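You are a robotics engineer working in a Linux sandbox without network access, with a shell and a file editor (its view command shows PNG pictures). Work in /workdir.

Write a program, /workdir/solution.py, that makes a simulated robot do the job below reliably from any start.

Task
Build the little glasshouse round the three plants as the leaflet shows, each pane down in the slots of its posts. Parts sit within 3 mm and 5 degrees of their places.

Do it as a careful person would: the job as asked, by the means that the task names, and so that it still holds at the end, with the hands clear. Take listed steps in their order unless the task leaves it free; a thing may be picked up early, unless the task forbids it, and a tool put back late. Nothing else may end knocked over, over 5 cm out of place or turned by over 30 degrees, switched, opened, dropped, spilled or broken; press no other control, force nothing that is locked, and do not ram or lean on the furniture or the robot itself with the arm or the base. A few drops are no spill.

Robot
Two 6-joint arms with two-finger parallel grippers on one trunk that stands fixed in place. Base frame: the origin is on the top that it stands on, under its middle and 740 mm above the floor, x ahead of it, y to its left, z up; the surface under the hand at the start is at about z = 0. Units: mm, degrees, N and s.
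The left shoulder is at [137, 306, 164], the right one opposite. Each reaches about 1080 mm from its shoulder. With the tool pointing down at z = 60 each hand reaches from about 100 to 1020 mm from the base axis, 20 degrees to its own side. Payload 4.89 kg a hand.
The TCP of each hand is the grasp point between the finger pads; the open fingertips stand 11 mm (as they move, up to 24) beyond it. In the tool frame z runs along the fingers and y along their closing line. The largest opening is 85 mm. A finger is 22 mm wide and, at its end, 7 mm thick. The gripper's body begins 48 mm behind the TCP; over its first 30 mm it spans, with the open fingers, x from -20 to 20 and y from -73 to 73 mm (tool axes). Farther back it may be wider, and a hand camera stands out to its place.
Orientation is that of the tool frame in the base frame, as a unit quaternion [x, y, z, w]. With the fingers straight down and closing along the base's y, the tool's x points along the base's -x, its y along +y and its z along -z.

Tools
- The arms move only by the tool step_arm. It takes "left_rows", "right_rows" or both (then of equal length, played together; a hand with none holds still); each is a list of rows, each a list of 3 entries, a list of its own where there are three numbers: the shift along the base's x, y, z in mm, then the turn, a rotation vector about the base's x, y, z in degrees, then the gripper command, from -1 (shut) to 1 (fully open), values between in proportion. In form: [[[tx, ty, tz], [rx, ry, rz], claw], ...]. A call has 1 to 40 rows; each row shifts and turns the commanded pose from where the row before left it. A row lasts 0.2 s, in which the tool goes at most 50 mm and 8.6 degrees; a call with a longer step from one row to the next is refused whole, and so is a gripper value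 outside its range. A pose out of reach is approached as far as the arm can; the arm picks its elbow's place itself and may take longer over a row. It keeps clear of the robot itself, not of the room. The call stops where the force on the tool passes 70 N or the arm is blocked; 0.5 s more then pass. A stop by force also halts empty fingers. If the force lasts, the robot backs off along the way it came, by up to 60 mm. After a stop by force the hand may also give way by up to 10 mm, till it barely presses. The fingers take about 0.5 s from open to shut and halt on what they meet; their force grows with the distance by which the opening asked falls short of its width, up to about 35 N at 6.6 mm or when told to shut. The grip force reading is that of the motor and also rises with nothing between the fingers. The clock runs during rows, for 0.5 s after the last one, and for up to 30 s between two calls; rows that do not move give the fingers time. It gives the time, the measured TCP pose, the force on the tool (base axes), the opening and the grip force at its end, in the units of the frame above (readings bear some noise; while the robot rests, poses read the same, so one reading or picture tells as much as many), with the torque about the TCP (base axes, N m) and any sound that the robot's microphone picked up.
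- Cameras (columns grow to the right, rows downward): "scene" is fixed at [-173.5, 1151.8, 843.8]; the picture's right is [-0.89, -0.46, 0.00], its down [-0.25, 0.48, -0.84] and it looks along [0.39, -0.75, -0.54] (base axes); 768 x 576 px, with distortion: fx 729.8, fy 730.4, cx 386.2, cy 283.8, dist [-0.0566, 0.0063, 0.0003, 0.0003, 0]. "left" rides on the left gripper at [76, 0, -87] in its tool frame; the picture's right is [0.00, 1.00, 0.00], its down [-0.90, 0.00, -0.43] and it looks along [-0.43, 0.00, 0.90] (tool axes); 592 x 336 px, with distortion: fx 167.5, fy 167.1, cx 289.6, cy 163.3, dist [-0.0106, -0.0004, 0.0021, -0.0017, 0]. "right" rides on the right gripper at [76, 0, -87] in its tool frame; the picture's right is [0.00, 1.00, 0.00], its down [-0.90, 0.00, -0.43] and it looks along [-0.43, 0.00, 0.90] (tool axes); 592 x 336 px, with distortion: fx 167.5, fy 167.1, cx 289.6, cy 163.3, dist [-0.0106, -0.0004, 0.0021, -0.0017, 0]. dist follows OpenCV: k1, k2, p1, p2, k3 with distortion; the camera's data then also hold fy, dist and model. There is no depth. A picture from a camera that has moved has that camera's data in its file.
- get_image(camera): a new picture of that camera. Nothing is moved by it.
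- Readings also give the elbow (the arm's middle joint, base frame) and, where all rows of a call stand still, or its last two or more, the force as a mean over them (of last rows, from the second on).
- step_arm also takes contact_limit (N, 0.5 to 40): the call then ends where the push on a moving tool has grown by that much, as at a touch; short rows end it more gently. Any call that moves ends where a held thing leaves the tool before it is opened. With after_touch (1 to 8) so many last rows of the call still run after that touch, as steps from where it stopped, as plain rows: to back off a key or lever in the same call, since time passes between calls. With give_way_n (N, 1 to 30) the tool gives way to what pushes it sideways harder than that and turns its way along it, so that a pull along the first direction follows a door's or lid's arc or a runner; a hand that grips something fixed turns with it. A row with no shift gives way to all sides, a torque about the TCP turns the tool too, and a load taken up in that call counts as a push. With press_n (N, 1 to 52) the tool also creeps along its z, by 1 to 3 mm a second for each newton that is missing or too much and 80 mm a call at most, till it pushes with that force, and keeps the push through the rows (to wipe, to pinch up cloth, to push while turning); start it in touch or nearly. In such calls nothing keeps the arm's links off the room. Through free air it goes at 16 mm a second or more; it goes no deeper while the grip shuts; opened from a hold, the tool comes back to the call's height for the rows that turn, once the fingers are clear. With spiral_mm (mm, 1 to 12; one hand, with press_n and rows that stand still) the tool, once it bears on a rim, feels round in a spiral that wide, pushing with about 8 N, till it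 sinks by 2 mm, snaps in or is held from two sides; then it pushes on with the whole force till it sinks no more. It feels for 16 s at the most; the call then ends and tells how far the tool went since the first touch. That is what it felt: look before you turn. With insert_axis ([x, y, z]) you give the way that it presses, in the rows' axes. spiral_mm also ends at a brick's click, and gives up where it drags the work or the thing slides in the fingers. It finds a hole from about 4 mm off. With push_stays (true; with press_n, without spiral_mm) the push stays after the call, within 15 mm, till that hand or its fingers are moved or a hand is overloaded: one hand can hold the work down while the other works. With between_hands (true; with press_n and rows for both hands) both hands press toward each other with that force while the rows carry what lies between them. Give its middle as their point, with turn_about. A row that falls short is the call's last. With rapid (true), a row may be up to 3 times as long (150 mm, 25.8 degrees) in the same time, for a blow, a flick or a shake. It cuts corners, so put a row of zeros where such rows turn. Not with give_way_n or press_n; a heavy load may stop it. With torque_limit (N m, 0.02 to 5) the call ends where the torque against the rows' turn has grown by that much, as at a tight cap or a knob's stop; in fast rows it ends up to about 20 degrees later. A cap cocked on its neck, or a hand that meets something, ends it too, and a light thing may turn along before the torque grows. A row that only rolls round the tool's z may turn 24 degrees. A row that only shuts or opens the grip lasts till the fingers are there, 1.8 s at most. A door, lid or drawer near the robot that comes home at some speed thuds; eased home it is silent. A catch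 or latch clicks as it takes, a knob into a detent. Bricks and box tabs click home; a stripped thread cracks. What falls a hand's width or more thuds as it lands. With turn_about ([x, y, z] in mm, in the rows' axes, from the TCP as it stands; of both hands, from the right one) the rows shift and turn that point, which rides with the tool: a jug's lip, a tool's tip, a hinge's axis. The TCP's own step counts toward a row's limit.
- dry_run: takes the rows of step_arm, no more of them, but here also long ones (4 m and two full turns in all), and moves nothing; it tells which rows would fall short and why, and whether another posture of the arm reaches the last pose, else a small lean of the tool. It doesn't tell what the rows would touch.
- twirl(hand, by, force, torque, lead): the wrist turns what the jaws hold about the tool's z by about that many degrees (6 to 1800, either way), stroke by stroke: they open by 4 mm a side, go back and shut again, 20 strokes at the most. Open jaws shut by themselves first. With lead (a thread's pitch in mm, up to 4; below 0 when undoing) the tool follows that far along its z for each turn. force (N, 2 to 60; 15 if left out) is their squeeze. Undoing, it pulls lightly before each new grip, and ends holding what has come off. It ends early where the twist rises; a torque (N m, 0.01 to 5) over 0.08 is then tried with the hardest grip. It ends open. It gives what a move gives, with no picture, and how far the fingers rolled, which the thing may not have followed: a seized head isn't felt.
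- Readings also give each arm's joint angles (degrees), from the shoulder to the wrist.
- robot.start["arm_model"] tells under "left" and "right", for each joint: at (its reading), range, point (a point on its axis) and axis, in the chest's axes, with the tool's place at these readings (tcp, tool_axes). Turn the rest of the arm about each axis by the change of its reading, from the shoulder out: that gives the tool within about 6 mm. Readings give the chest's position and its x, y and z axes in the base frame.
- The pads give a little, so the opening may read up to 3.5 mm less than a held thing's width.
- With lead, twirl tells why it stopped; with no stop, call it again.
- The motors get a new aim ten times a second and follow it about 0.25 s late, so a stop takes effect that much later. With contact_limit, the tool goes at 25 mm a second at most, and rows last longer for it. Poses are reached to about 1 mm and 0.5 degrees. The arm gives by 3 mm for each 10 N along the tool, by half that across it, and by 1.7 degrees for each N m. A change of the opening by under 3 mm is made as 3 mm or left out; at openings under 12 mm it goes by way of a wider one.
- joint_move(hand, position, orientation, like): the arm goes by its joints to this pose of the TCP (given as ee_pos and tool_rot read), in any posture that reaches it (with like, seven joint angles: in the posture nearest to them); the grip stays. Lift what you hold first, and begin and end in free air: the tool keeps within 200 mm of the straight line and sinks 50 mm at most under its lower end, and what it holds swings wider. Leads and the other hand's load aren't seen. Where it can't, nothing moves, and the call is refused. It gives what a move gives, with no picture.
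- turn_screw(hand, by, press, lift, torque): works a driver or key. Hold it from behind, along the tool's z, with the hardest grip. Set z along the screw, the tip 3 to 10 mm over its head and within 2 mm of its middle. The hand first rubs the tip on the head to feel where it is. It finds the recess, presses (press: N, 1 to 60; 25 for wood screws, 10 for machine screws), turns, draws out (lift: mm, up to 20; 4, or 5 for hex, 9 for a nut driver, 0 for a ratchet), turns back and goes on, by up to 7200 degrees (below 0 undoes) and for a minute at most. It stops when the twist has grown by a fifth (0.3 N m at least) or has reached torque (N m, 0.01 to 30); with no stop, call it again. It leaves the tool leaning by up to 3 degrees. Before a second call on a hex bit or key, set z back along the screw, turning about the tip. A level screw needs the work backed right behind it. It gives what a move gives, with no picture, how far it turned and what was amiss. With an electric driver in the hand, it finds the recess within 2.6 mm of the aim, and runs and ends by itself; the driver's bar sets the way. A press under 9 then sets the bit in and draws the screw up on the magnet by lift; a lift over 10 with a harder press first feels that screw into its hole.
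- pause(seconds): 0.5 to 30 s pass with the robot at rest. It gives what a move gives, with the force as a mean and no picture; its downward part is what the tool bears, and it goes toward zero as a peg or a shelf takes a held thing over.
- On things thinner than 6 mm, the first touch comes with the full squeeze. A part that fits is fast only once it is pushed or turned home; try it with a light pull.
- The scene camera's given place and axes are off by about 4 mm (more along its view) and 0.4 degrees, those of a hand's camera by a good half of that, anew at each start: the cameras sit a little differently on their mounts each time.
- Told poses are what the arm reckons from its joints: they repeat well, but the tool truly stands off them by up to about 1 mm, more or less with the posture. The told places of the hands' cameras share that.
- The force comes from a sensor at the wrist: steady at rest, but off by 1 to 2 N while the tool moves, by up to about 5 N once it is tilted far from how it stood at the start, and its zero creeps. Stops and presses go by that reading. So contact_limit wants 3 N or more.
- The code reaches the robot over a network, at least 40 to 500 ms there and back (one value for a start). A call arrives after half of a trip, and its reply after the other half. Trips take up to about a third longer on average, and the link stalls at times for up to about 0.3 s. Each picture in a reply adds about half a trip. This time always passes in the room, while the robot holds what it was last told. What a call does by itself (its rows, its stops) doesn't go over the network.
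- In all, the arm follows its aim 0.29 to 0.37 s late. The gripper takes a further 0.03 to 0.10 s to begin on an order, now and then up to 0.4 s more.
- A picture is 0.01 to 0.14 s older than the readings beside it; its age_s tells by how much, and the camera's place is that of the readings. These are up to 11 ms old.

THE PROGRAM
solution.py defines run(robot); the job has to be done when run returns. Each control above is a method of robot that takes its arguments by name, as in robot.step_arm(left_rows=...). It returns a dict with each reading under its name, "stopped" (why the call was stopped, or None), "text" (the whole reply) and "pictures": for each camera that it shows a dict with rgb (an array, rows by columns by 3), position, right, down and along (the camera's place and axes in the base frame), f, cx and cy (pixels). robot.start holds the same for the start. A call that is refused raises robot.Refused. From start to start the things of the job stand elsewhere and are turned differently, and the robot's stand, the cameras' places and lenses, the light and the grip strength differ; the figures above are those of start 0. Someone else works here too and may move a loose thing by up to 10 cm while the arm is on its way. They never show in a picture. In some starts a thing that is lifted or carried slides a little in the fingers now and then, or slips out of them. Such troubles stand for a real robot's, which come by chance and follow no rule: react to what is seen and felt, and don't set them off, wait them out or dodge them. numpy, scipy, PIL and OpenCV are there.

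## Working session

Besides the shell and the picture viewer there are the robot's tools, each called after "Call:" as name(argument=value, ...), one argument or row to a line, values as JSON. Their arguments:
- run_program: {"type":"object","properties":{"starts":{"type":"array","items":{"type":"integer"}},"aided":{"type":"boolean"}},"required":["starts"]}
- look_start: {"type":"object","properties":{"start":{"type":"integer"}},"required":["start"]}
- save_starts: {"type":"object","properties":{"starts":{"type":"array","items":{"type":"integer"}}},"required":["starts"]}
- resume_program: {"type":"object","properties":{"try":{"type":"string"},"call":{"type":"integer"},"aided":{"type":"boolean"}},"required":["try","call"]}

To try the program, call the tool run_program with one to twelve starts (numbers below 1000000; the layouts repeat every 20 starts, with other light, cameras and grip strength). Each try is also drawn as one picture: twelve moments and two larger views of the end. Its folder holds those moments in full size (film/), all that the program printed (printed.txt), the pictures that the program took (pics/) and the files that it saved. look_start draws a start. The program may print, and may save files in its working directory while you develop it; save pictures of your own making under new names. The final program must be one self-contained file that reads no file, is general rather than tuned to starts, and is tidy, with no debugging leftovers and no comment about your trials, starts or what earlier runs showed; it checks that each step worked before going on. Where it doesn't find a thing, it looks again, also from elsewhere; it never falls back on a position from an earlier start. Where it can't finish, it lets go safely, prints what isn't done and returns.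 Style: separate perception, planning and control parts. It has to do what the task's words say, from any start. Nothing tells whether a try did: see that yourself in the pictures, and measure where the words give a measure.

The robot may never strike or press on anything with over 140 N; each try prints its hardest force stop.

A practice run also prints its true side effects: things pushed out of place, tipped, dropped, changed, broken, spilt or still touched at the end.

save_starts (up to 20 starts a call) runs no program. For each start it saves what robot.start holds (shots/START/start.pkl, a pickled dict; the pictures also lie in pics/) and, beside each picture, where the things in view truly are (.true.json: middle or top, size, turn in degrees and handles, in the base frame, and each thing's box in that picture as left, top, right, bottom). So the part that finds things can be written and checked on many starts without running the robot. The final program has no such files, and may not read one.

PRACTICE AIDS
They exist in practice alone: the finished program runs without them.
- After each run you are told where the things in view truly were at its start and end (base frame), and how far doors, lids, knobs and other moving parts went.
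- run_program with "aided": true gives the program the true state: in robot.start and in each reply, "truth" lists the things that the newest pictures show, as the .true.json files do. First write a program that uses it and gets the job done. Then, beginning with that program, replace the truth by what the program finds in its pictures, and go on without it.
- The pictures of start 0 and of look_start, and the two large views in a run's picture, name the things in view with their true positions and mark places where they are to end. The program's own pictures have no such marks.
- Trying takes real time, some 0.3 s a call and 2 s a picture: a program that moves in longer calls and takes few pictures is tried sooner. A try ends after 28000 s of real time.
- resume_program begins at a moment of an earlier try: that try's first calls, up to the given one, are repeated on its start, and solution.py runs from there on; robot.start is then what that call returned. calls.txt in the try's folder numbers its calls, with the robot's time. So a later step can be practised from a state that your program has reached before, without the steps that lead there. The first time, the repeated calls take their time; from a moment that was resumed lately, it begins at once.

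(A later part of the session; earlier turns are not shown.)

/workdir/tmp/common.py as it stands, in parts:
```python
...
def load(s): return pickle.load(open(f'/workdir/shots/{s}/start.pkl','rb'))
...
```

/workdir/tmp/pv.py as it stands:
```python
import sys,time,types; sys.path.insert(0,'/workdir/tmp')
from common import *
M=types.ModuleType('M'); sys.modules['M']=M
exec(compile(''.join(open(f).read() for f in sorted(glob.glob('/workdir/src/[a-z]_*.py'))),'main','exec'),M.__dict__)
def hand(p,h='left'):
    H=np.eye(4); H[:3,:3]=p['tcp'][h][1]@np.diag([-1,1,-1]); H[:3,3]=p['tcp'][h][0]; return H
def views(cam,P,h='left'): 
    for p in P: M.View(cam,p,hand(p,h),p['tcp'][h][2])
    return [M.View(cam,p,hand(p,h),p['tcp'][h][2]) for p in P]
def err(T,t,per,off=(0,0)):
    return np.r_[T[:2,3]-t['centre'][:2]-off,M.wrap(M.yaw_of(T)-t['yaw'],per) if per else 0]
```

```bash
cd /workdir && cat src/c_percept.py; cat dev/hooks.py dev/topple.py dev/stats.py dev/skip.py; cat tmp/t24.py tmp/ed.py tmp/lg.sh
```

```text
# ======================================================================================
# Perception
# ======================================================================================

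WORK_AREA = ((70, 680), (-540, 620))  # the part of the table within the arms' reach
RIGHT_FOOT_EDGE = -500  # the right arm stands on the table, so that reaches at least this far
CAMERA_IN_HAND = (-76, 0, 87)
MOUNT_SPREAD = (3, 3, 3, 0.4, 0.4, 0.4)  # how far a camera may sit from its told pose
SHIFT_AND_TURN = (5, 5, 0, 0, 0, 15)  # how far a pose from a search may be off
FINGERTIP_ROW = 180  # the gripper shows only below this row of a hand camera's picture


class Camera:
    """A hand camera, with what has been learnt about its mount and its colour cast."""

    def __init__(self):
        self.mount = np.zeros(6)  # correction of its told pose, in its own axes
        self.calibrated = False
        self.table_colours = []

    def table_colour(self):
        return np.median(self.table_colours, axis=0)


class View:
    """One picture of a hand camera."""

    def __init__(self, camera, picture, hand, gap):
        self.camera, self.picture, self.gap = camera, picture, gap
        self.position = apply(hand, CAMERA_IN_HAND)  # so that what is seen and the hand share a frame
        self.axes = np.array([picture[key] for key in ("right", "down", "along")], float)
        rgb = cv2.GaussianBlur(np.asarray(picture["rgb"], np.float32), (0, 0), 0.6)
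        self._note_table_colour(rgb)
        self.image = ((rgb + 2) / (camera.table_colour() + 2)).astype(np.float32)
        self.slopes = [cv2.Scharr(self.image, -1, *order) / 32 for order in ((1, 0), (0, 1))]
        self.colours = self._classify()
        self.open_view = self._mask_gripper()

    def _note_table_colour(self, rgb):
        pixels = self.project(area(230, 450, 0, 10) + (330, 0, 0))
        inside = (pixels >= 0).all(axis=1) & (pixels < (rgb.shape[1], FINGERTIP_ROW)).all(axis=1)
        seen = rgb[pixels[inside, 1].astype(int), pixels[inside, 0].astype(int)]
        if len(seen) > 50:
            ranked = seen[np.argsort(seen.sum(axis=1))]
            self.camera.table_colours.append(np.median(ranked[len(seen) // 2 :], axis=0))

    def _classify(self):
        """How well each pixel fits each colour, judged against the wood of the table."""
        red, green, blue = np.moveaxis(np.log(self.image), 2, 0)
        light, warm, tint = (red + green + blue) / 3, red - blue, green - (red + blue) / 2
        neutral = ramp(np.abs(tint + 0.03), 0.14, 0.07) * ramp(warm, -0.6, -0.45)
        return {
            "wood": ramp(np.abs(tint), 0.1, 0.04) * ramp(warm, -0.14, -0.06),
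            "slate": neutral * ramp(warm, -0.12, -0.22) * ramp(light, -0.1, -0.3),
            "pale": neutral * ramp(warm, -0.06, -0.14) * ramp(light, -0.6, -0.35),
            "metal": neutral * ramp(warm, -0.06, -0.18) * ramp(light, -0.9, -0.6),
            "green": ramp(tint - 0.5 * np.maximum(warm, 0), 0.04, 0.16),
            "yellow": ramp(warm, 0.3, 0.6) * ramp(tint, 0.06, 0.16),
            "brass": ramp(warm, 0.1, 0.4),
            "blue": ramp(warm, -0.36, -0.52) * ramp(tint, 0.06, 0.0),
            "maroon": ramp(tint, -0.08, -0.18) * ramp(light, -0.4, -0.7),
            "dark": ramp(light, -0.3, -0.8),
        }

    def _mask_gripper(self):
        """1 where the picture shows the room, 0 on the gripper and along the border."""
        mask = np.zeros(self.image.shape[:2], np.float32)
        mask[3:-3, 3:-3] = 1
        inner, top = 0.65 * self.gap, FINGERTIP_ROW
        finger = [(inner - 2, top), (inner + 22, top), (inner + 42, 224), (inner + 85, 226)]
        finger += [(250, 336), (0, 336), (0, 268), (inner - 2, 268)]
        middle = self.picture["cx"] + 1.3 * self.camera.mount[0]
        for side in (-1, 1):
            cv2.fillPoly(mask, [np.int32([(middle + side * u, v) for u, v in finger])], 0)
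        return mask

    def project(self, points, mount=None):
        """The pixels of points in the base frame; points behind the camera land far outside."""
        mount = self.camera.mount if mount is None else mount
        local = apply(motion(mount), (points - self.position) @ self.axes.T)
        depth = np.maximum(local[..., 2], 1e-3)
        x, y = (np.clip(local[..., axis] / depth, -3, 3) for axis in (0, 1))
        k1, k2, p1, p2, k3 = self.picture["dist"]
        r2 = x * x + y * y
        radial = 1 + r2 * (k1 + r2 * (k2 + r2 * k3))
        u = x * radial + 2 * p1 * x * y + p2 * (r2 + 2 * x * x)
        v = y * radial + p1 * (r2 + 2 * y * y) + 2 * p2 * x * y
        lens = self.picture
        return np.stack([lens["f"] * u + lens["cx"], lens["fy"] * v + lens["cy"]], axis=-1)

    def silhouette(self, shape, where):
        """A shape's edge samples, moved down to the lower edge of the sides that face the camera."""
        edges = shape.edges.copy()
        to_camera = apply(np.linalg.inv(where), self.position) - edges[:, :3]
        edges[np.cross(to_camera, edges[:, 3:])[:, 2] > 0, 2] -= shape.depth
        return edges

    def project_edges(self, edges, where):
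        """The pixels and pixel normals of a thing's edge samples."""
        pixels = self.project(apply(where, edges[:, :3]))
        along = self.project(apply(where, edges[:, :3] + edges[:, 3:])) - pixels
        along /= np.linalg.norm(along, axis=1, keepdims=True) + 1e-9
        return pixels, along[:, ::-1] * (1, -1)

    def contrast(self, pixels, normals, ink):
        """The change of colour per pixel along the normals: towards the ink's, or else any."""
        by_u, by_v = (sample(slope, pixels, cv2.INTER_CUBIC) for slope in self.slopes)
        change = by_u * normals[..., :1] + by_v * normals[..., 1:]
        return np.linalg.norm(change, axis=-1) if ink is None else change @ ink

    def nearest_edges(self, pixels, normals, ink, reach):
        """For each sample, the strongest edge within reach along its normal, and its contrast."""
        offsets = np.arange(-reach, reach + 0.1, 0.25)
        probes = pixels[:, None] + normals[:, None] * offsets[:, None]
        profile = self.contrast(probes, normals[:, None], ink)
        peak = profile.argmax(axis=1)
        inner = np.clip(peak, 1, len(offsets) - 2)
        before, top, after = (profile[np.arange(len(peak)), inner + k] for k in (-1, 0, 1))
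        bend = np.minimum(before - 2 * top + after, -1e-6)
        offset = offsets[inner] + 0.25 * np.clip(0.5 * (before - after) / bend, -1, 1)
        return pixels + normals * offset[:, None], top * (peak == inner)

    def shows(self, pixels):
        return sample(self.open_view, pixels) > 0.99

    def share(self, colour, points):
        """How much of the given points has this colour, or None if they are out of sight."""
        pixels = self.project(points)
        shown = self.shows(pixels)
        return float(sample(self.colours[colour], pixels)[shown].mean()) if shown.any() else None


def sample(image, pixels, interpolation=cv2.INTER_LINEAR):
    grid = np.float32(pixels if pixels.ndim == 3 else pixels[None])
    values = cv2.remap(image, grid, None, interpolation)
    return values if pixels.ndim == 3 else values[0]


def edge_field(image):
    """Two maps that tell the direction of the edges in an image, as its doubled angle."""
    by_x, by_y = (cv2.Scharr(image, -1, *order) / 32 for order in ((1, 0), (0, 1)))
    xx, yy, xy = ((a * b).sum(axis=2) for a, b in ((by_x, by_x), (by_y, by_y), (by_x, by_y)))
    scale = xx + yy + 0.04**2
    return {"cos": (yy - xx) / scale, "sin": -2 * xy / scale}


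def level_maps(views, xs, ys, z, names):
    """Maps of a level plane seen from above, as the mean over all views that show each spot."""
    points = np.stack([*np.meshgrid(xs, ys), np.full((len(ys), len(xs)), z)], axis=-1)
    sums, count = dict.fromkeys(names, 0), 0
    for view in views:
        pixels = view.project(points)
        shown = np.float32(view.shows(pixels))
        maps = edge_field(sample(view.image, pixels)) if "cos" in names else {}
        for name in names:
            layer = maps[name] if name in maps else sample(view.colours[name], pixels)
            sums[name] = sums[name] + layer * shown
        count = count + shown
    return {name: np.float32(total / np.maximum(count, 1)) for name, total in sums.items()}


def template(shape, yaw):
    """What speaks for a shape at this yaw, as (map name, height, level points, weights)."""
    terms = []
    for look, weight, points in [("edge", shape.edge_weight, shape.edges), *shape.patches]:
        weights = np.full(len(points), weight / len(points))
        if look == "edge":
            angle = 2 * (np.arctan2(points[:, 4], points[:, 3]) + math.radians(yaw))
            terms += [("cos", weights * np.cos(angle), points), ("sin", weights * np.sin(angle), points)]
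        else:
            terms.append((look, weights, points))
    for name, weights, points in terms:
        for z in np.unique(points[:, 2]):
            level = points[:, 2] == z
            yield name, z, apply(pose(yaw=yaw), points[level, :3])[:, :2], weights[level]


def search(shape, views, region, step, foot=None, yaws=None):
    """The best upright poses of a shape within a region, as (score, pose), best first."""
    foot = shape.foot if foot is None else foot
    wanted, radius = {}, 0
    for name, z, points, _ in template(shape, 0):
        wanted.setdefault(z, set()).add(name)
        radius = max(radius, np.linalg.norm(points, axis=1).max())
    if yaws is None:
        yaws = np.arange(0, shape.period or 1, math.degrees(min(1.5 * step / radius, 0.15)))
    margin = math.ceil(radius / step) + 1
    xs, ys = (low + step * np.arange(-margin, (high - low) / step + margin) for low, high in region)
    maps = {z: level_maps(views, xs, ys, foot + z, names) for z, names in wanted.items()}

    scores = []
    for yaw in yaws:
        score = 0
        for name, z, points, weights in template(shape, yaw):
            cells = np.round(points / step).astype(int) + margin
            kernel = np.zeros((2 * margin + 1, 2 * margin + 1), np.float32)
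            np.add.at(kernel, (cells[:, 1], cells[:, 0]), weights)
            score = score + cv2.matchTemplate(maps[z][name], kernel, cv2.TM_CCORR)
        scores.append(score)
    best, best_yaw = np.max(scores, axis=0), np.asarray(yaws)[np.argmax(scores, axis=0)]

    window = np.ones((2 * round(15 / step) + 1,) * 2, np.uint8)
    rows, columns = np.nonzero(best >= cv2.dilate(best, window))
    peaks = sorted(zip(rows, columns), key=lambda cell: -best[cell])[:12]
    return [
        (float(best[r, c]), pose(xs[c + margin], ys[r + margin], foot, best_yaw[r, c]))
        for r, c in peaks
    ]


def around(where, radius):
    return [(middle - radius, middle + radius) for middle in where[:2, 3]]


def fit(shape, views, guess, spread, mount_spread=(0,) * 6, reaches=(3, 2, 1.5), masked=True):
    """Refines a pose so that the edge samples lie on the edges in the pictures.

    The spreads say how far each of the six numbers of the pose, and of the camera's mount, may
    be off; a zero holds it. Returns the pose, the mount and the share of samples that agree.
    """
    scale = np.r_[spread, mount_spread].astype(float)
    free = scale > 0

    def unpack(values):
        steps = np.zeros(12)
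        steps[free] = values * scale[free]
        return guess @ motion(steps[:6]), views[0].camera.mount + steps[6:]

    def misses(values, matches):
        where, mount = unpack(values)
        return [
            ((view.project(apply(where, points), mount) - targets) * normals).sum(axis=1)
            for view, points, targets, normals, _ in matches
        ]

    def residuals(values, matches, weights):
        return np.r_[np.concatenate(misses(values, matches)) * weights, values]

    values = np.zeros(free.sum())
    for reach in reaches:
        where, mount = unpack(values)
        matches = []
        for view in views:
            edges = view.silhouette(shape, where)
            _, normals = view.project_edges(edges, where)
            pixels = view.project(apply(where, edges[:, :3]), mount)
            shown = view.shows(pixels) | (not masked)
            if shown.any():
                targets, contrast = view.nearest_edges(pixels[shown], normals[shown], shape.ink, reach)
                matches.append((view, edges[shown, :3], targets, normals[shown], contrast))
        if not matches:
            return guess, views[0].camera.mount, 0.0
        contrast = np.concatenate([match[-1] for match in matches])
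        for _ in range(3):
            miss = np.concatenate(misses(values, matches))
            weights = 1.5 * ramp(contrast, 0.01, 0.08) / np.sqrt(1 + (miss / (0.3 * reach)) ** 2)
            values = least_squares(residuals, values, args=(matches, weights), max_nfev=4).x
    agree = (np.abs(np.concatenate(misses(values, matches))) < 0.7) & (contrast > 0.02)
    return (*unpack(values), agree.sum() / max(len(agree), len(shape.edges) / 4))


def best_fit(shape, view, guesses, spread, **options):
    """The best of the fits from several guesses, as (pose, share that agrees)."""
    fits = [fit(shape, [view], guess, spread, **options) for guess in guesses]
    where, _, agree = max(fits, key=lambda result: result[2])
    return where, agree


def fit_with_mount(shape, views, guess):
    """Fits a pose and the camera's mount together; returns both and the share that agrees."""
    camera, fits = views[0].camera, []
    for x, y in itertools.product((0, -4, 4), repeat=2):
        camera.mount = np.array([x, y, 0, 0, 0, 0], float)
        fits.append(fit(shape, views, guess, SHIFT_AND_TURN, MOUNT_SPREAD, reaches=(4, 3, 2, 1.5)))
    camera.mount = np.zeros(6)
    return max(fits, key=lambda result: result[2])


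def table_edge(views):
    """The y at which the table ends on the right, where the wall begins."""
    xs, ys = np.arange(150, 450, 10), np.arange(RIGHT_FOOT_EDGE, -800, -5)
    wood = level_maps(views, xs, ys, 0, ["wood"])["wood"].mean(axis=1)
    return float(ys[np.argmax(np.cumsum(wood - 0.35))])


def nameplate_side(views, plinth):
    """The plinth's pose with its nameplate towards -y, or None if the views leave that open."""
    options, shares = [plinth, plinth @ pose(yaw=180)], []
    for option in options:
        seen = []
        for view in views:
            to_camera = apply(np.linalg.inv(option), view.position) - NAMEPLATE.mean(axis=0)
            pixels_high = -16 * view.picture["f"] * to_camera[1] / (to_camera @ to_camera)
            if pixels_high > 2:
                seen.append(view.share("brass", apply(option, NAMEPLATE)))
        seen = [share for share in seen if share is not None]
        shares.append(np.mean(seen) if seen else 0.45)
    return options[np.argmax(shares)] if abs(shares[0] - shares[1]) > 0.25 else None



# ---------------- development logging (not part of the final program) ----------------
import pickle, time
class D: truth=None; n=0; b=None; tag='x'; log=None; save=True
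def _log(*a):
    print(*a,file=D.log,flush=True)
class Proxy:
    def __init__(s,r): s.r=r; s.start=r.start; s.Refused=r.Refused
    def step_arm(s,**kw):
        rep=s.r.step_arm(**kw); h='left' if 'left_rows' in kw else 'right'
        if rep.get('truth'): D.truth=rep['truth']
        if h=='right': D.elbow=min(getattr(D,'elbow',0),rep['right_elbow'][1])
        opt={k:v for k,v in kw.items() if 'rows' not in k}
        if (opt and opt!={'contact_limit':6}) or rep['stopped']: _log('    call',h[0],'t',rep['clock'],opt,rep[h+'_ee_pos'],'F',rep[h+'_wrist_force'],'M',rep[h+'_moment'],'gap',rep[h+'_finger_gap'],(rep['stopped'] or '')[:90],[(k,v) for k,v in rep.items() if not k.startswith(('left','right','chest')) and k not in('stopped','text','clock','truth','pictures')] or '')
        return rep
    def dry_run(s,**kw):
        rep=s.r.dry_run(**kw); bad=[(k,str(v)[:150]) for k,v in rep.items() if 'short' in k]
        if bad: _log('    dry',len(list(kw.values())[0]),bad)
        return rep
    def get_image(s,camera):
        rep=s.r.get_image(camera=camera); D.truth=rep.get('truth')
        p=dict(rep['pictures'][camera]); p['truth']=D.truth
        p['tcp']={a.name:(a.pose[:3,3],a.pose[:3,:3]@TOOL_TO_HAND,a.gap) for a in(D.b.arm,D.b.spare)}
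        p['mount']=D.b.arm.camera.mount; p['plinth']=D.b.plinth; p['step']=len(D.b.done); p['table']=D.b.arm.camera.table_colours[:]
        p['in_hand']=D.b.load.in_hand if D.b.load else None
        if D.save: pickle.dump(p,open('x%03d_%s_%02d%s.pkl'%(D.n,camera,len(D.b.done),D.tag),'wb'))
        D.n+=1
        return rep
NAMES={'white pot':'houseleek','yellow pot':'small spiky','blue pot':'small red','eaves frame':'eaves'}
def _true(name,near):
    L=[t for t in D.truth or [] if NAMES.get(name,name) in t['name'] and 'holder' not in t['name']]
    return min(L,key=lambda t:np.hypot(*(np.array(t['centre'][:2])-near[:2,3]))) if L else None
def _r(v): return np.round(v,1).tolist()
def _wrap(name,before=None,after=None,tag=None):
    f=getattr(Builder,name)
    def g(self,*a,**k):
        old=D.tag; D.tag=tag or old
        if before: before(self,*a,**k)
        try: r=f(self,*a,**k)
        except Setback as e:
            if name=='do_step': _log('  SETBACK',e)
            raise
        finally: D.tag=old
        if after: after(self,r,*a,**k)
        return r
    setattr(Builder,name,g)
def _err(name,w,per):
    t=_true(name,w)
    if not t: return None
    return _r([*(w[:2,3]-t['centre'][:2]),wrap(yaw_of(w)-t['yaw'],per) if per else 0])
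def _pre_set(b,where):
    pl=_true('plinth',where)
    if pl: D.pl=pl
    part=b.load.part; est=b.arm.pose@b.load.in_hand; t=_true(part.name,est)
    if t and hasattr(D,'pl'):
        P=pose(*D.pl['centre'][:2],0,D.pl['yaw']); tp=P@np.linalg.inv(b.plinth)@where
        T=pose(*t['centre'][:2],t['foot_top_z'][0],t['yaw']); T=where@np.linalg.inv(est)@T
        e=difference(tp,T); per=part.shape.period
        _log('  AIM',part.name,'err',_r(e[:3]),_r(wrap(e[5],per)) if per else 0,'tilt',t['tilt'],'in_hand',_r(difference(np.eye(4),b.load.in_hand)))
def _post_inspect(b,r,step):
    w=b.plinth@step.place; t=_true(step.part.name,w); pl=_true('plinth',w); s=''
    if t and pl:
        tp=pose(*pl['centre'][:2],0,pl['yaw'])@step.place; e=difference(tp,pose(*t['centre'][:2],t['foot_top_z'][0],t['yaw'])); per=step.part.shape.period
        s='true %s %s tilt %s'%(_r(e[:3]),_r(wrap(e[5],per)) if per else 0,t['tilt'])
    _log('  DONE',step.part.name,s)
_wrap('do_step',before=lambda b:_log('STEP',len(b.done),b.steps[0].part.name,b.arm.name,'t',b.arm.reading['clock']))
_wrap('survey',tag='survey',after=lambda b,r:_log('  survey',[(i.part.name[:6],_r(i.pose[:2,3])) for i in b.loose],'leaflet',_r(b.leaflet[:2,3])))
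_wrap('calibrate',tag='cal',after=lambda b,r,v:_log('  cal',b.arm.name,_r(b.arm.camera.mount),'plinth',_r(b.plinth[:2,3]),round(yaw_of(b.plinth)),'err',_err('plinth',b.plinth,360)))
_wrap('sight',tag='sight',after=lambda b,r,i:_log('  sight moved %.1f err'%r,_err(i.part.name,i.pose,i.part.shape.period)))
_wrap('pick_up',tag='grip'); _wrap('put_in_place',tag='held'); _wrap('change_arms',before=lambda b:_log('  CHANGE ARMS'))
_wrap('set_down',before=_pre_set); _wrap('inspect',tag='done',after=_post_inspect)
_fit=best_fit
def best_fit(shape,view,guesses,*a,**k):
    w,ag=_fit(shape,view,guesses,*a,**k)
    if shape not in (PLINTH,PLINTH_WITH_POSTS,PLINTH_WITH_FRAME): _log('  fit',D.tag,'agree %.2f'%ag,_r(difference(guesses[0],w)))
    return w,ag
_fp=Builder.find_plinth
def _find_plinth(b,*a,**k):
    old=b.plinth; r=_fp(b,*a,**k); _log('  plinth',D.tag,r,_r(difference(old,b.plinth)[[0,1,5]]),'err',_err('plinth',b.plinth,360)); return r
Builder.find_plinth=_find_plinth
_init=Builder.__init__
def _i(b,robot): _init(b,robot); D.b=b
Builder.__init__=_i
_run=run
def run(robot):
    D.log=open('log.txt','w'); t=time.process_time()
    _run(Proxy(robot)); _log('END t',D.b.arm.reading['clock'],'cpu %.0f'%(time.process_time()-t),'pictures',D.n,'elbow',D.elbow)

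def _build(b):
    rng=np.random.default_rng(int(abs(b.arm.reading['left_ee_pos'][0])*10+abs(b.arm.reading['right_ee_pos'][1])*10))
    b.retry(b.clear_the_way); b.retry(b.survey); arm=b.arm
    for step in [STEPS[k] for k in (0,1,2,3,4)]:
        try:
            b.steps=[step]+list(STEPS)
            item,grip,place=b.choose_transfer(step); arm=b.arm
            b.pick_up(item,grip)
            h=arm.pose
            if step.part in POTS:
                arm.move(at_height(h,110)); yaw=arm.reach.heading(h)+rng.uniform(-150,150)
                arm.move(*arm.reach.route(arm.pose,pose(*h[:2,3],0,yaw)))
                g=pose(*h[:2,3],120,yaw)@motion([0,0,0,0,-50,0])
                if arm.can_follow([g]): arm.move(g)
            else:
                arm.move(at_height(h,262)); a=rng.uniform(0,6.3); r=rng.uniform(15,40)
                arm.move(pose(r*np.cos(a),r*np.sin(a))@arm.pose@motion([0,0,0,0,rng.uniform(-6,6),0]))
            b.load=None; arm.set_opening(70); arm.move(arm.reach.cruise(arm.pose))
        except Setback as e: print(e)
    b.steps=list(STEPS); seen={}
    if b.arm.name!='left': b.change_arms()
    arm=b.arm; arm.set_opening(85)
    for k in (0,1):
        D.tag='fall%d'%k
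        for h in survey_poses(k):
            if arm.pose[2,3]<290: arm.travel(h)
            arm.move(h); arm.look()
            for t in D.truth:
                if t['tilt']>20: seen[tuple(t['centre'])]=t
    for n,t in enumerate(seen.values()):
        print(t['name'],t['centre'],t['tilt'])
        D.tag='near%d'%n; h=pose(*t['centre'][:2]); h=h@pose(yaw=arm.reach.heading(h)+rng.uniform(-150,150))
        if t['centre'][0]<620 and arm.can_follow(arm.reach.route(arm.pose,h)):
            arm.travel(h); arm.look()
            if clearance(at_height(h,150),85,b.obstacles())>10: arm.move(at_height(h,150)); arm.look()
Builder.build=_build

class Stop(Exception): pass
_fh=Builder.free_the_hand
def _free(b):
    lost=b.load is not None and not b.arm.holds(b.load.part); load=b.load; at=b.arm.pose
    _fh(b)
    if lost:
        D.tag='lost'; b.arm.set_opening(85); b.arm.travel(load.hand_for(load.source)); b.arm.look()
        L=[t for t in D.truth if NAMES.get(load.part.name,load.part.name) in t['name'] and 'holder' not in t['name']]
        odd=[t for t in L if t['tilt']>8]
        print('LOST',load.part.name,'hand',_r(at[:3,3]),'from',_r(load.source[:2,3]),[(t['centre'],t['tilt']) for t in odd or L])
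        if odd or not L:
            for h in survey_poses(False): b.arm.move(h); b.arm.look()
            raise Setback('dev stop')
Builder.free_the_hand=_free

def _build(b):
    b.retry(b.clear_the_way); b.retry(b.survey)
    b.steps=b.steps[9:]
    for dx in (0,6,12):
        for i in b.loose:
            if i.part is SHORT_WALL and dx: i.pose=pose(x=6)@i.pose
        for k in (0,1):
            _log('TRY',dx,k,b.arm.name,[_r(i.pose[:2,3]) for i in b.loose if i.part is SHORT_WALL])
            try: _log('  ok',b.choose_transfer(b.steps[k])[0].pose[:2,3],b.arm.name)
            except Setback as e: _log('  ',e)
_ss=Reach.spares_shoulder
def _s(r,*a):
    v=_ss(r,*a)
    if not v: _log('    shoulder',r.side)
    return v
Reach.spares_shoulder=_s
Builder.build=_build
from ov import *
R=M.Reach(1)
def items(T,step):
    out=[]
    for t in T:
        n=t['name']; P=M.pose(*t['centre'][:2],t['foot_top_z'][0],t['yaw'])
        for k,p in (('maroon',M.POTS[0]),('spiky',M.POTS[1]),('red-tip',M.POTS[2]),('corner post',M.CORNER_POST),('long pane',M.LONG_WALL),('short pane',M.SHORT_WALL),('eaves',M.EAVES_FRAME),('roof',M.GABLED_ROOF)):
            if k in n and 'holder' not in n: out.append(M.Item(p,P))
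    return out
for s in range(20):
    T=truth(s); I=items(T,0); pl=named(T,'plinth')[0]; PL=M.pose(*pl['centre'][:2],0,pl['yaw'])
    lf=named(T,'leaflet'); LF=M.pose(lf[0]['centre'][0]-98,lf[0]['centre'][1]) if lf else M.pose(589,-80)
    base=[M.apply(PL,M.PLINTH_TOP),M.apply(LF,M.LEAFLET_FACE)]+[M.apply(M.at_height(i.pose,0),i.part.stand) for i in I if i.part.stand is not None]
    o1=np.vstack(base+[i.top() for i in I if i.part is not M.POTS[0]])
    o2=np.vstack(base+[i.top() for i in I if i.part not in M.POTS and i.part is not M.CORNER_POST]+[M.Item(st.part,PL@st.place).top() for st in M.STEPS[:6]])
    out=[]; t0=time.time()
    for it,o in ((M.Item(M.POTS[0],None,True),o1),(M.Item(M.CORNER_POST,None,True),o2)):
        S=M.spare_spots(R,it,o)
        out.append([(int(w[0,3]),int(w[1,3]),int(M.yaw_of(w)),int(M.room_round(R,M.Item(it.part,w,True),o))) for w in S[:1]])
    # least room of the ordinary grips
    rooms=[]
    for i in I:
        o=np.vstack(base+[j.top() for j in I if j is not i and M.STEPS.index(next(st for st in M.STEPS if st.part is j.part))>=M.STEPS.index(next(st for st in M.STEPS if st.part is i.part))])
        rooms.append(int(max(M.clearance(e@g,i.part.opening,o) for g in i.part.grips for e in M.equivalents(i.pose,i.part.shape.period))))
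    print(s,len(I),out,'%.1fs'%(time.time()-t0),rooms)
PL=M.pose()
for k,st in enumerate(M.STEPS[1:],1):
    o=np.vstack([M.Item(q.part,q.place).top() for q in M.STEPS[:k]]); print(st.part.name,[int(M.clearance(e@g,st.part.opening,o)) for g in st.part.grips for e in M.equivalents(st.place,st.part.shape.period or 180)],end='; ')
for d in sorted(glob.glob('/workdir/runs/015*')): print(M.table_edge([view(f)[0] for f in sorted(glob.glob(d+'/x*survey.pkl'))[:6]]),end=' ')
def sub(p,a,b):
    p='/workdir/'+p; s=open(p).read(); assert s.count(a)>=1,(p,a); open(p,'w').write(s.replace(a,b))
def between(p,a,b,new):
    p='/workdir/'+p; s=open(p).read(); i=s.index(a); j=s.index(b,i) if b else len(s); open(p,'w').write(s[:i]+new+s[j:])
#!/bin/bash
# compact log view
sed -E "s/stopped in row [0-9]+ \((left|right) hand\): the force on the tool changed.*/TOUCH/; s/stopped in row [0-9]+ \((left|right) hand\): //; s/\[\('stopped.*//; s/'contact_limit': //; s/ M \[[^]]*\]//; s/-0\.0/0/g; s/0\.0([],])/0\1/g; s/, / /g" /workdir/runs/$1/log.txt | cut -c1-${2:-150}
```

```bash
cd /workdir/tmp && cat ov.py common.py t22.py t23.py; python - <<'E'
import json,glob
f=sorted(glob.glob('/workdir/shots/0/pics/*scene*.true.json')+glob.glob('/workdir/shots/0/*scene*.true.json'))
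print(f)
d=json.load(open(f[0])); 
L=d if isinstance(d,list) else d.get('things',d)
for t in L: print(t['name'],t['centre'],t.get('size'))
E
```

```text
# overlay of in-hand model on saved pictures: ov.py out shape files...
from pv import *
def view(f):
    p=pickle.load(open(f,'rb')); h='left' if '_left_' in f else 'right'
    cam=M.Camera(); cam.mount=p['mount']; cam.table_colours=list(p['table']); H=hand(p,h); v=M.View(cam,p,H,p['tcp'][h][2])
    return v,H,p
def draw(v,items,box,k=4):
    x0,y0,x1,y1=box; im=cv2.resize(np.ascontiguousarray(v.picture['rgb'][y0:y1,x0:x1]),None,fx=k,fy=k,interpolation=cv2.INTER_CUBIC)
    for sh,w,c in items:
        for u in v.project(M.apply(w,v.silhouette(sh,w)[:,:3])): cv2.circle(im,(int(round((u[0]-x0+.5)*k-.5)),int(round((u[1]-y0+.5)*k-.5))),1,c,-1)
    return im
if __name__=='__main__':
    sh=getattr(M,sys.argv[1]); T=[]
    for f in sys.argv[2:]:
        v,H,p=view(f); T.append(draw(v,[(sh,H@p['in_hand'],(255,0,0))] if p['in_hand'] is not None else [],(240,40,340,260)))
    save('/workdir/tmp/m.png',np.hstack(T))
import pickle, json, numpy as np, cv2
def load(s): return pickle.load(open(f'/workdir/shots/{s}/start.pkl','rb'))
def truth(s):
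    T={}
    for c in ['scene','left','right']:
        for t in json.load(open(f'/workdir/shots/{s}/pics/000_{c}.true.json'))['things']:
            T.setdefault((t['name'],tuple(t['centre'])),t)
    return list(T.values())
def proj(p,P):
    P=np.asarray(P,float); d=P-np.asarray(p['position'])
    z=d@np.asarray(p['along']); x=d@np.asarray(p['right'])/z; y=d@np.asarray(p['down'])/z
    k1,k2,p1,p2,k3=p['dist']; r=x*x+y*y; q=1+r*(k1+r*(k2+r*k3))
    u=x*q+2*p1*x*y+p2*(r+2*x*x); v=y*q+p1*(r+2*y*y)+2*p2*x*y
    return np.stack([p['f']*u+p['cx'],p['fy']*v+p['cy']],-1)
def rz(a):
    a=np.radians(a); return np.array([[np.cos(a),-np.sin(a),0],[np.sin(a),np.cos(a),0],[0,0,1]])
def ortho(p,c,yaw,z,hx,hy,res,grid=10):
    u,v=np.meshgrid(np.arange(-hx,hx,res),np.arange(hy,-hy,-res))
    P=np.stack([u,v,u*0],-1)@rz(yaw).T+np.array([c[0],c[1],z])
    q=proj(p,P).astype(np.float32)
    im=cv2.remap(p['rgb'],q[...,0],q[...,1],cv2.INTER_CUBIC)
    if grid:
        for g in np.arange(-(hx//grid)*grid,hx,grid):
            x=int(round((g+hx)/res)); cv2.line(im,(x,0),(x,8),(255,0,0),1); cv2.putText(im,'%d'%g,(x-10,20),0,0.35,(255,0,0),1)
            for k in np.arange(-(hy//grid)*grid,hy,grid):
                y=int(round((hy-k)/res)); cv2.circle(im,(x,y),1,(255,0,0),-1)
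        for k in np.arange(-(hy//grid)*grid,hy,grid):
            y=int(round((hy-k)/res)); cv2.putText(im,'%d'%k,(0,y+4),0,0.35,(255,0,0),1)
    return im
def pk(f):
    import glob
    return pickle.load(open(sorted(glob.glob(f))[0],'rb'))
def save(n,im): cv2.imwrite(n,np.ascontiguousarray(im[...,::-1]))
import glob
def pks(f): return [pickle.load(open(g,'rb')) for g in sorted(glob.glob(f))]
def rundir(s): return sorted(glob.glob(f'/workdir/runs/00[689]_start{s}'))[-1]
def things(P):
    T={}
    for p in P:
        for t in p['truth'] or []: T.setdefault((t['name'],tuple(t['centre'])),t)
    return list(T.values())
def named(T,n): return [t for t in T if (t['name']==n or (n in t['name'] and 'holder' not in t['name']))]
from ov import *
K={'maroon':(M.WHITE_POT,M.lying_pot_shape('pale')),'spiky':(M.YELLOW_POT,M.lying_pot_shape('yellow')),'red-tip':(M.BLUE_POT,M.lying_pot_shape('blue')),'corner post':(M.POST,M.LYING_POST)}
for d in sorted(glob.glob('/workdir/runs/021*')):
  for tag in ('survey','fall0','fall1'):
    Q=[view(f) for f in sorted(glob.glob(d+'/x*'+tag+'.pkl'))][:6]; V=[q[0] for q in Q]; T=things([q[2] for q in Q])
    for n,(up,ly) in K.items():
        L=named(T,n); out=[]
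        for nm,sh,feet in (('U',up,(up.foot,22)),('L',ly,(0,22))):
            t0=time.time()
            R=sorted([r for ft in feet for r in M.search(sh,V,M.WORK_AREA,2 if nm=='U' else 3,foot=ft)],key=lambda r:-r[0])
            def near(w): return min(L,key=lambda t:np.hypot(*(w[:2,3]-t['centre'][:2])))
            def dist(w): return np.hypot(*(w[:2,3]-near(w)['centre'][:2]))
            hit={}
            for s,w in R:
                if dist(w)<25: hit.setdefault(tuple(near(w)['centre']),'%.1f@%d(t%d z%d d%d)'%(s,w[2,3],near(w)['tilt'],near(w)['foot_top_z'][0],dist(w)))
            false=max([s for s,w in R if dist(w)>=25],default=0)
            out.append(nm+' '+' '.join(hit.values())+' F%.1f'%false)
        if tag!='survey' or n!='corner post' : print(d[-3:],tag,n[:6],*out,sep=' | ')
from ov import *
K={'maroon':(M.WHITE_POT,M.lying_pot_shape('pale')),'spiky':(M.YELLOW_POT,M.lying_pot_shape('yellow')),'red-tip':(M.BLUE_POT,M.lying_pot_shape('blue')),'corner post':(M.POST,M.LYING_POST)}
import collections
R=collections.defaultdict(list); T=[]
fs=sorted(glob.glob('/workdir/runs/021*/x*near*.pkl')+glob.glob('/workdir/runs/015*/x*_0[0-3]sight.pkl'))
for f in fs:
    v,H,p=view(f)
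    L=[t for t in p['truth'] if np.hypot(*(H[:2,3]-t['centre'][:2]))<8 and 'holder' not in t['name']]
    if not L or 20<L[0]['tilt']<70: continue
    t=L[0]; n=[k for k in K if k in t['name']][0]; up,ly=K[n]; c=t['centre']
    reg=M.around(M.pose(*c[:2]),22)
    su=M.search(up,[v],reg,1.5)[0]; sl=max((M.search(ly,[v],reg,1.5,foot=ft)[0] for ft in((0,) if t['centre'][2]<22 else(11,))),key=lambda r:r[0])
    R[n,t['tilt']>20,H[2,3]>200].append((su[0],sl[0]))
    if t['tilt']>20 and H[2,3]>200:
        w,_,a=M.fit(ly,[v],sl[1],M.SHIFT_AND_TURN)
        u=v.project(np.array([c]))[0].astype(int); x0,y0=u[0]-33,max(u[1]-33,0)
        im=draw(v,[(ly,sl[1],(255,0,0)),(ly,w,(0,255,0)),(M.Shape(M.line((20,0,19),(40,0,19)),[],0),w,(0,0,255))],(x0,y0,x0+66,y0+66),3); cv2.putText(im,'%.1f %.2f'%(sl[0],a),(2,12),0,.4,(255,0,0),1); T.append(im)
for k in sorted(R): r=np.array(R[k]); print(k,len(r),'U %.1f-%.1f  L %.1f-%.1f'%(r[:,0].min(),r[:,0].max(),r[:,1].min(),r[:,1].max()))
while len(T)%7: T.append(T[0]*0)
save('m.png',np.vstack([np.hstack(T[i:i+7]) for i in range(0,len(T),7)]))
['/workdir/shots/0/pics/000_scene.true.json']
slate plinth [213.0, 101.0, 12.0] [210.0, 150.0, 24.0]
small maroon houseleek [422.0, 75.0, 31.0] [44.0, 44.0, 62.0]
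small spiky haworthia [516.0, 135.0, 33.0] [44.0, 44.0, 65.0]
small red-tipped echeveria [492.0, 219.0, 29.0] [44.0, 44.0, 59.0]
corner post [498.0, 451.0, 70.0] [20.0, 20.0, 126.0]
corner post [499.0, 401.0, 70.0] [20.0, 20.0, 126.0]
corner post [499.0, 351.0, 70.0] [20.0, 20.0, 126.0]
corner post [499.0, 301.0, 70.0] [20.0, 20.0, 126.0]
long pane [423.0, 369.0, 56.0] [158.0, 4.0, 99.0]
long pane [383.0, 371.0, 56.0] [158.0, 4.0, 99.0]
short pane [343.0, 373.0, 56.0] [98.0, 4.0, 99.0]
short pane [303.0, 375.0, 56.0] [98.0, 4.0, 99.0]
eaves frame [248.0, -245.0, 8.0] [199.0, 139.0, 16.0]
gabled roof [496.0, -188.0, 39.0] [190.0, 130.0, 78.0]
glasshouse leaflet [687.0, 1.0, 133.0] [420.0, 193.0, 265.0]
corner post holder [499.0, 376.0, 11.0] [200.0, 50.0, 22.0]
```

```bash
cd /workdir/tmp && (time python t22.py) 2>&1 | cut -c1-220 | tail -40; (time python t23.py) 2>&1 | cut -c1-200| tail -40
```

```text
Traceback (most recent call last):
  File "/workdir/tmp/t22.py", line 2, in <module>
    K={'maroon':(M.WHITE_POT,M.lying_pot_shape('pale')),'spiky':(M.YELLOW_POT,M.lying_pot_shape('yellow')),'red-tip':(M.BLUE_POT,M.lying_pot_shape('blue')),'corner post':(M.POST,M.LYING_POST)}
                 ^^^^^^^^^^^
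AttributeError: module 'M' has no attribute 'WHITE_POT'

real	0m0.569s
user	0m0.592s
sys	0m0.089s
Traceback (most recent call last):
  File "/workdir/tmp/t23.py", line 2, in <module>
    K={'maroon':(M.WHITE_POT,M.lying_pot_shape('pale')),'spiky':(M.YELLOW_POT,M.lying_pot_shape('yellow')),'red-tip':(M.BLUE_POT,M.lying_pot_shape('blue')),'corner post':(M.POST,M.LYING_POST)}
                 ^^^^^^^^^^^
AttributeError: module 'M' has no attribute 'WHITE_POT'

real	0m0.351s
user	0m0.505s
sys	0m0.048s
```

```bash
cd /workdir/tmp && cat pv.py | head -20; sed -i 's/M.WHITE_POT/M.POTS[0].shape/; s/M.YELLOW_POT/M.POTS[1].shape/; s/M.BLUE_POT/M.POTS[2].shape/' t22.py t23.py; (time python t22.py) 2>&1 | grep -v survey | grep fall0 | cut -c1-220 | tail -30; (time python t23.py) 2>&1 | cut -c1-200| tail -20
```

```text
import sys,time,types; sys.path.insert(0,'/workdir/tmp')
from common import *
M=types.ModuleType('M'); sys.modules['M']=M
exec(compile(''.join(open(f).read() for f in sorted(glob.glob('/workdir/src/[a-z]_*.py'))),'main','exec'),M.__dict__)
def hand(p,h='left'):
    H=np.eye(4); H[:3,:3]=p['tcp'][h][1]@np.diag([-1,1,-1]); H[:3,3]=p['tcp'][h][0]; return H
def views(cam,P,h='left'): 
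    for p in P: M.View(cam,p,hand(p,h),p['tcp'][h][2])
    return [M.View(cam,p,hand(p,h),p['tcp'][h][2]) for p in P]
def err(T,t,per,off=(0,0)):
    return np.r_[T[:2,3]-t['centre'][:2]-off,M.wrap(M.yaw_of(T)-t['yaw'],per) if per else 0]
100 | fall0 | maroon | U  F1.1 | L 2.1@22(t82 z-11 d11) F1.6
100 | fall0 | spiky | U 2.1@0(t82 z-7 d9) F1.1 | L 2.0@22(t82 z-7 d8) F1.0
100 | fall0 | red-ti | U 1.3@22(t82 z-14 d2) F1.0 | L 1.6@22(t82 z-14 d3) F1.7
100 | fall0 | corner | U 0.9@7(t0 z7 d1) 0.8@7(t0 z7 d1) 0.8@7(t0 z7 d1) F0.4 | L 0.9@22(t94 z10 d3) F0.5
104 | fall0 | maroon | U  F1.0 | L 2.2@0(t82 z-9 d12) F1.4
104 | fall0 | spiky | U 2.4@0(t82 z-8 d11) F1.2 | L 2.2@0(t82 z-8 d17) F1.0
104 | fall0 | red-ti | U 3.1@0(t82 z-14 d1) F0.8 | L 2.2@0(t82 z-14 d9) F1.0
104 | fall0 | corner | U 0.9@7(t0 z7 d0) 0.9@22(t0 z22 d1) 0.7@7(t0 z7 d1) F0.4 | L 0.6@0(t80 z0 d3) F0.5
107 | fall0 | maroon | U  F0.9 | L 1.8@0(t82 z-9 d13) F1.4
107 | fall0 | spiky | U 1.6@0(t82 z-14 d11) F1.2 | L 1.4@0(t82 z-14 d12) F1.1
107 | fall0 | red-ti | U 3.2@0(t82 z-14 d5) F0.9 | L 2.2@0(t82 z-14 d12) F1.1
107 | fall0 | corner | U 0.8@7(t0 z7 d2) 0.8@7(t8 z7 d7) 0.4@7(t29 z16 d6) F0.4 | L  F0.5
110 | fall0 | maroon | U  F0.9 | L 2.2@0(t82 z-14 d15) F1.4
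110 | fall0 | spiky | U 2.1@0(t82 z-10 d10) F1.3 | L 2.0@0(t82 z-10 d16) F1.0
110 | fall0 | red-ti | U 2.9@0(t82 z-6 d6) F0.8 | L 2.1@0(t82 z-6 d15) F1.0
110 | fall0 | corner | U 0.8@22(t0 z22 d1) 0.7@7(t0 z7 d1) 0.6@7(t7 z7 d8) F0.4 | L  F0.5
111 | fall0 | maroon | U  F0.9 | L 2.1@0(t82 z-9 d16) F1.4
111 | fall0 | spiky | U 2.5@0(t82 z-14 d9) F1.1 | L 2.3@0(t82 z-14 d9) F1.0
111 | fall0 | red-ti | U 1.7@0(t0 z0 d3) F0.7 | L 1.1@0(t0 z0 d8) F1.0
111 | fall0 | corner | U 0.9@22(t0 z22 d1) 0.8@7(t0 z7 d0) 0.7@7(t0 z7 d2) F0.4 | L 0.6@22(t107 z0 d9) F0.5
115 | fall0 | maroon | U  F1.1 | L 2.2@22(t82 z-12 d10) F1.6
115 | fall0 | spiky | U 1.9@0(t0 z0 d0) F1.2 | L 1.1@0(t0 z0 d1) F1.0
115 | fall0 | red-ti | U 1.3@0(t0 z0 d1) F0.8 | L 0.9@22(t0 z0 d17) F1.0
115 | fall0 | corner | U 0.9@22(t0 z22 d1) 0.9@7(t0 z7 d1) 0.8@7(t0 z7 d1) F0.4 | L 0.9@0(t90 z0 d2) F0.5
('corner post', False, np.False_) 11 U 1.0-1.3  L 0.3-0.4
('corner post', False, np.True_) 11 U 1.1-1.3  L 0.3-0.4
('corner post', True, np.False_) 4 U 0.4-0.5  L 0.8-0.9
('corner post', True, np.True_) 4 U 0.4-0.4  L 0.8-1.0
('maroon', False, np.False_) 13 U 2.0-2.2  L 0.8-1.3
('maroon', False, np.True_) 12 U 2.2-2.3  L 0.9-1.0
('maroon', True, np.False_) 6 U 0.5-1.0  L 2.4-2.6
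('maroon', True, np.True_) 6 U 0.7-1.0  L 2.6-2.7
('red-tip', False, np.False_) 11 U 1.8-2.2  L 1.0-1.2
('red-tip', False, np.True_) 10 U 1.0-1.5  L 0.8-1.0
('red-tip', True, np.False_) 4 U 3.2-3.4  L 2.5-2.6
('red-tip', True, np.True_) 4 U 3.3-3.5  L 2.5-2.7
('spiky', False, np.False_) 12 U 1.7-2.3  L 1.1-1.4
('spiky', False, np.True_) 11 U 1.1-1.8  L 0.7-1.1
('spiky', True, np.False_) 5 U 2.5-2.9  L 2.2-2.6
('spiky', True, np.True_) 5 U 2.7-2.9  L 2.3-2.6

real	0m46.442s
user	0m46.430s
sys	0m0.168s
```

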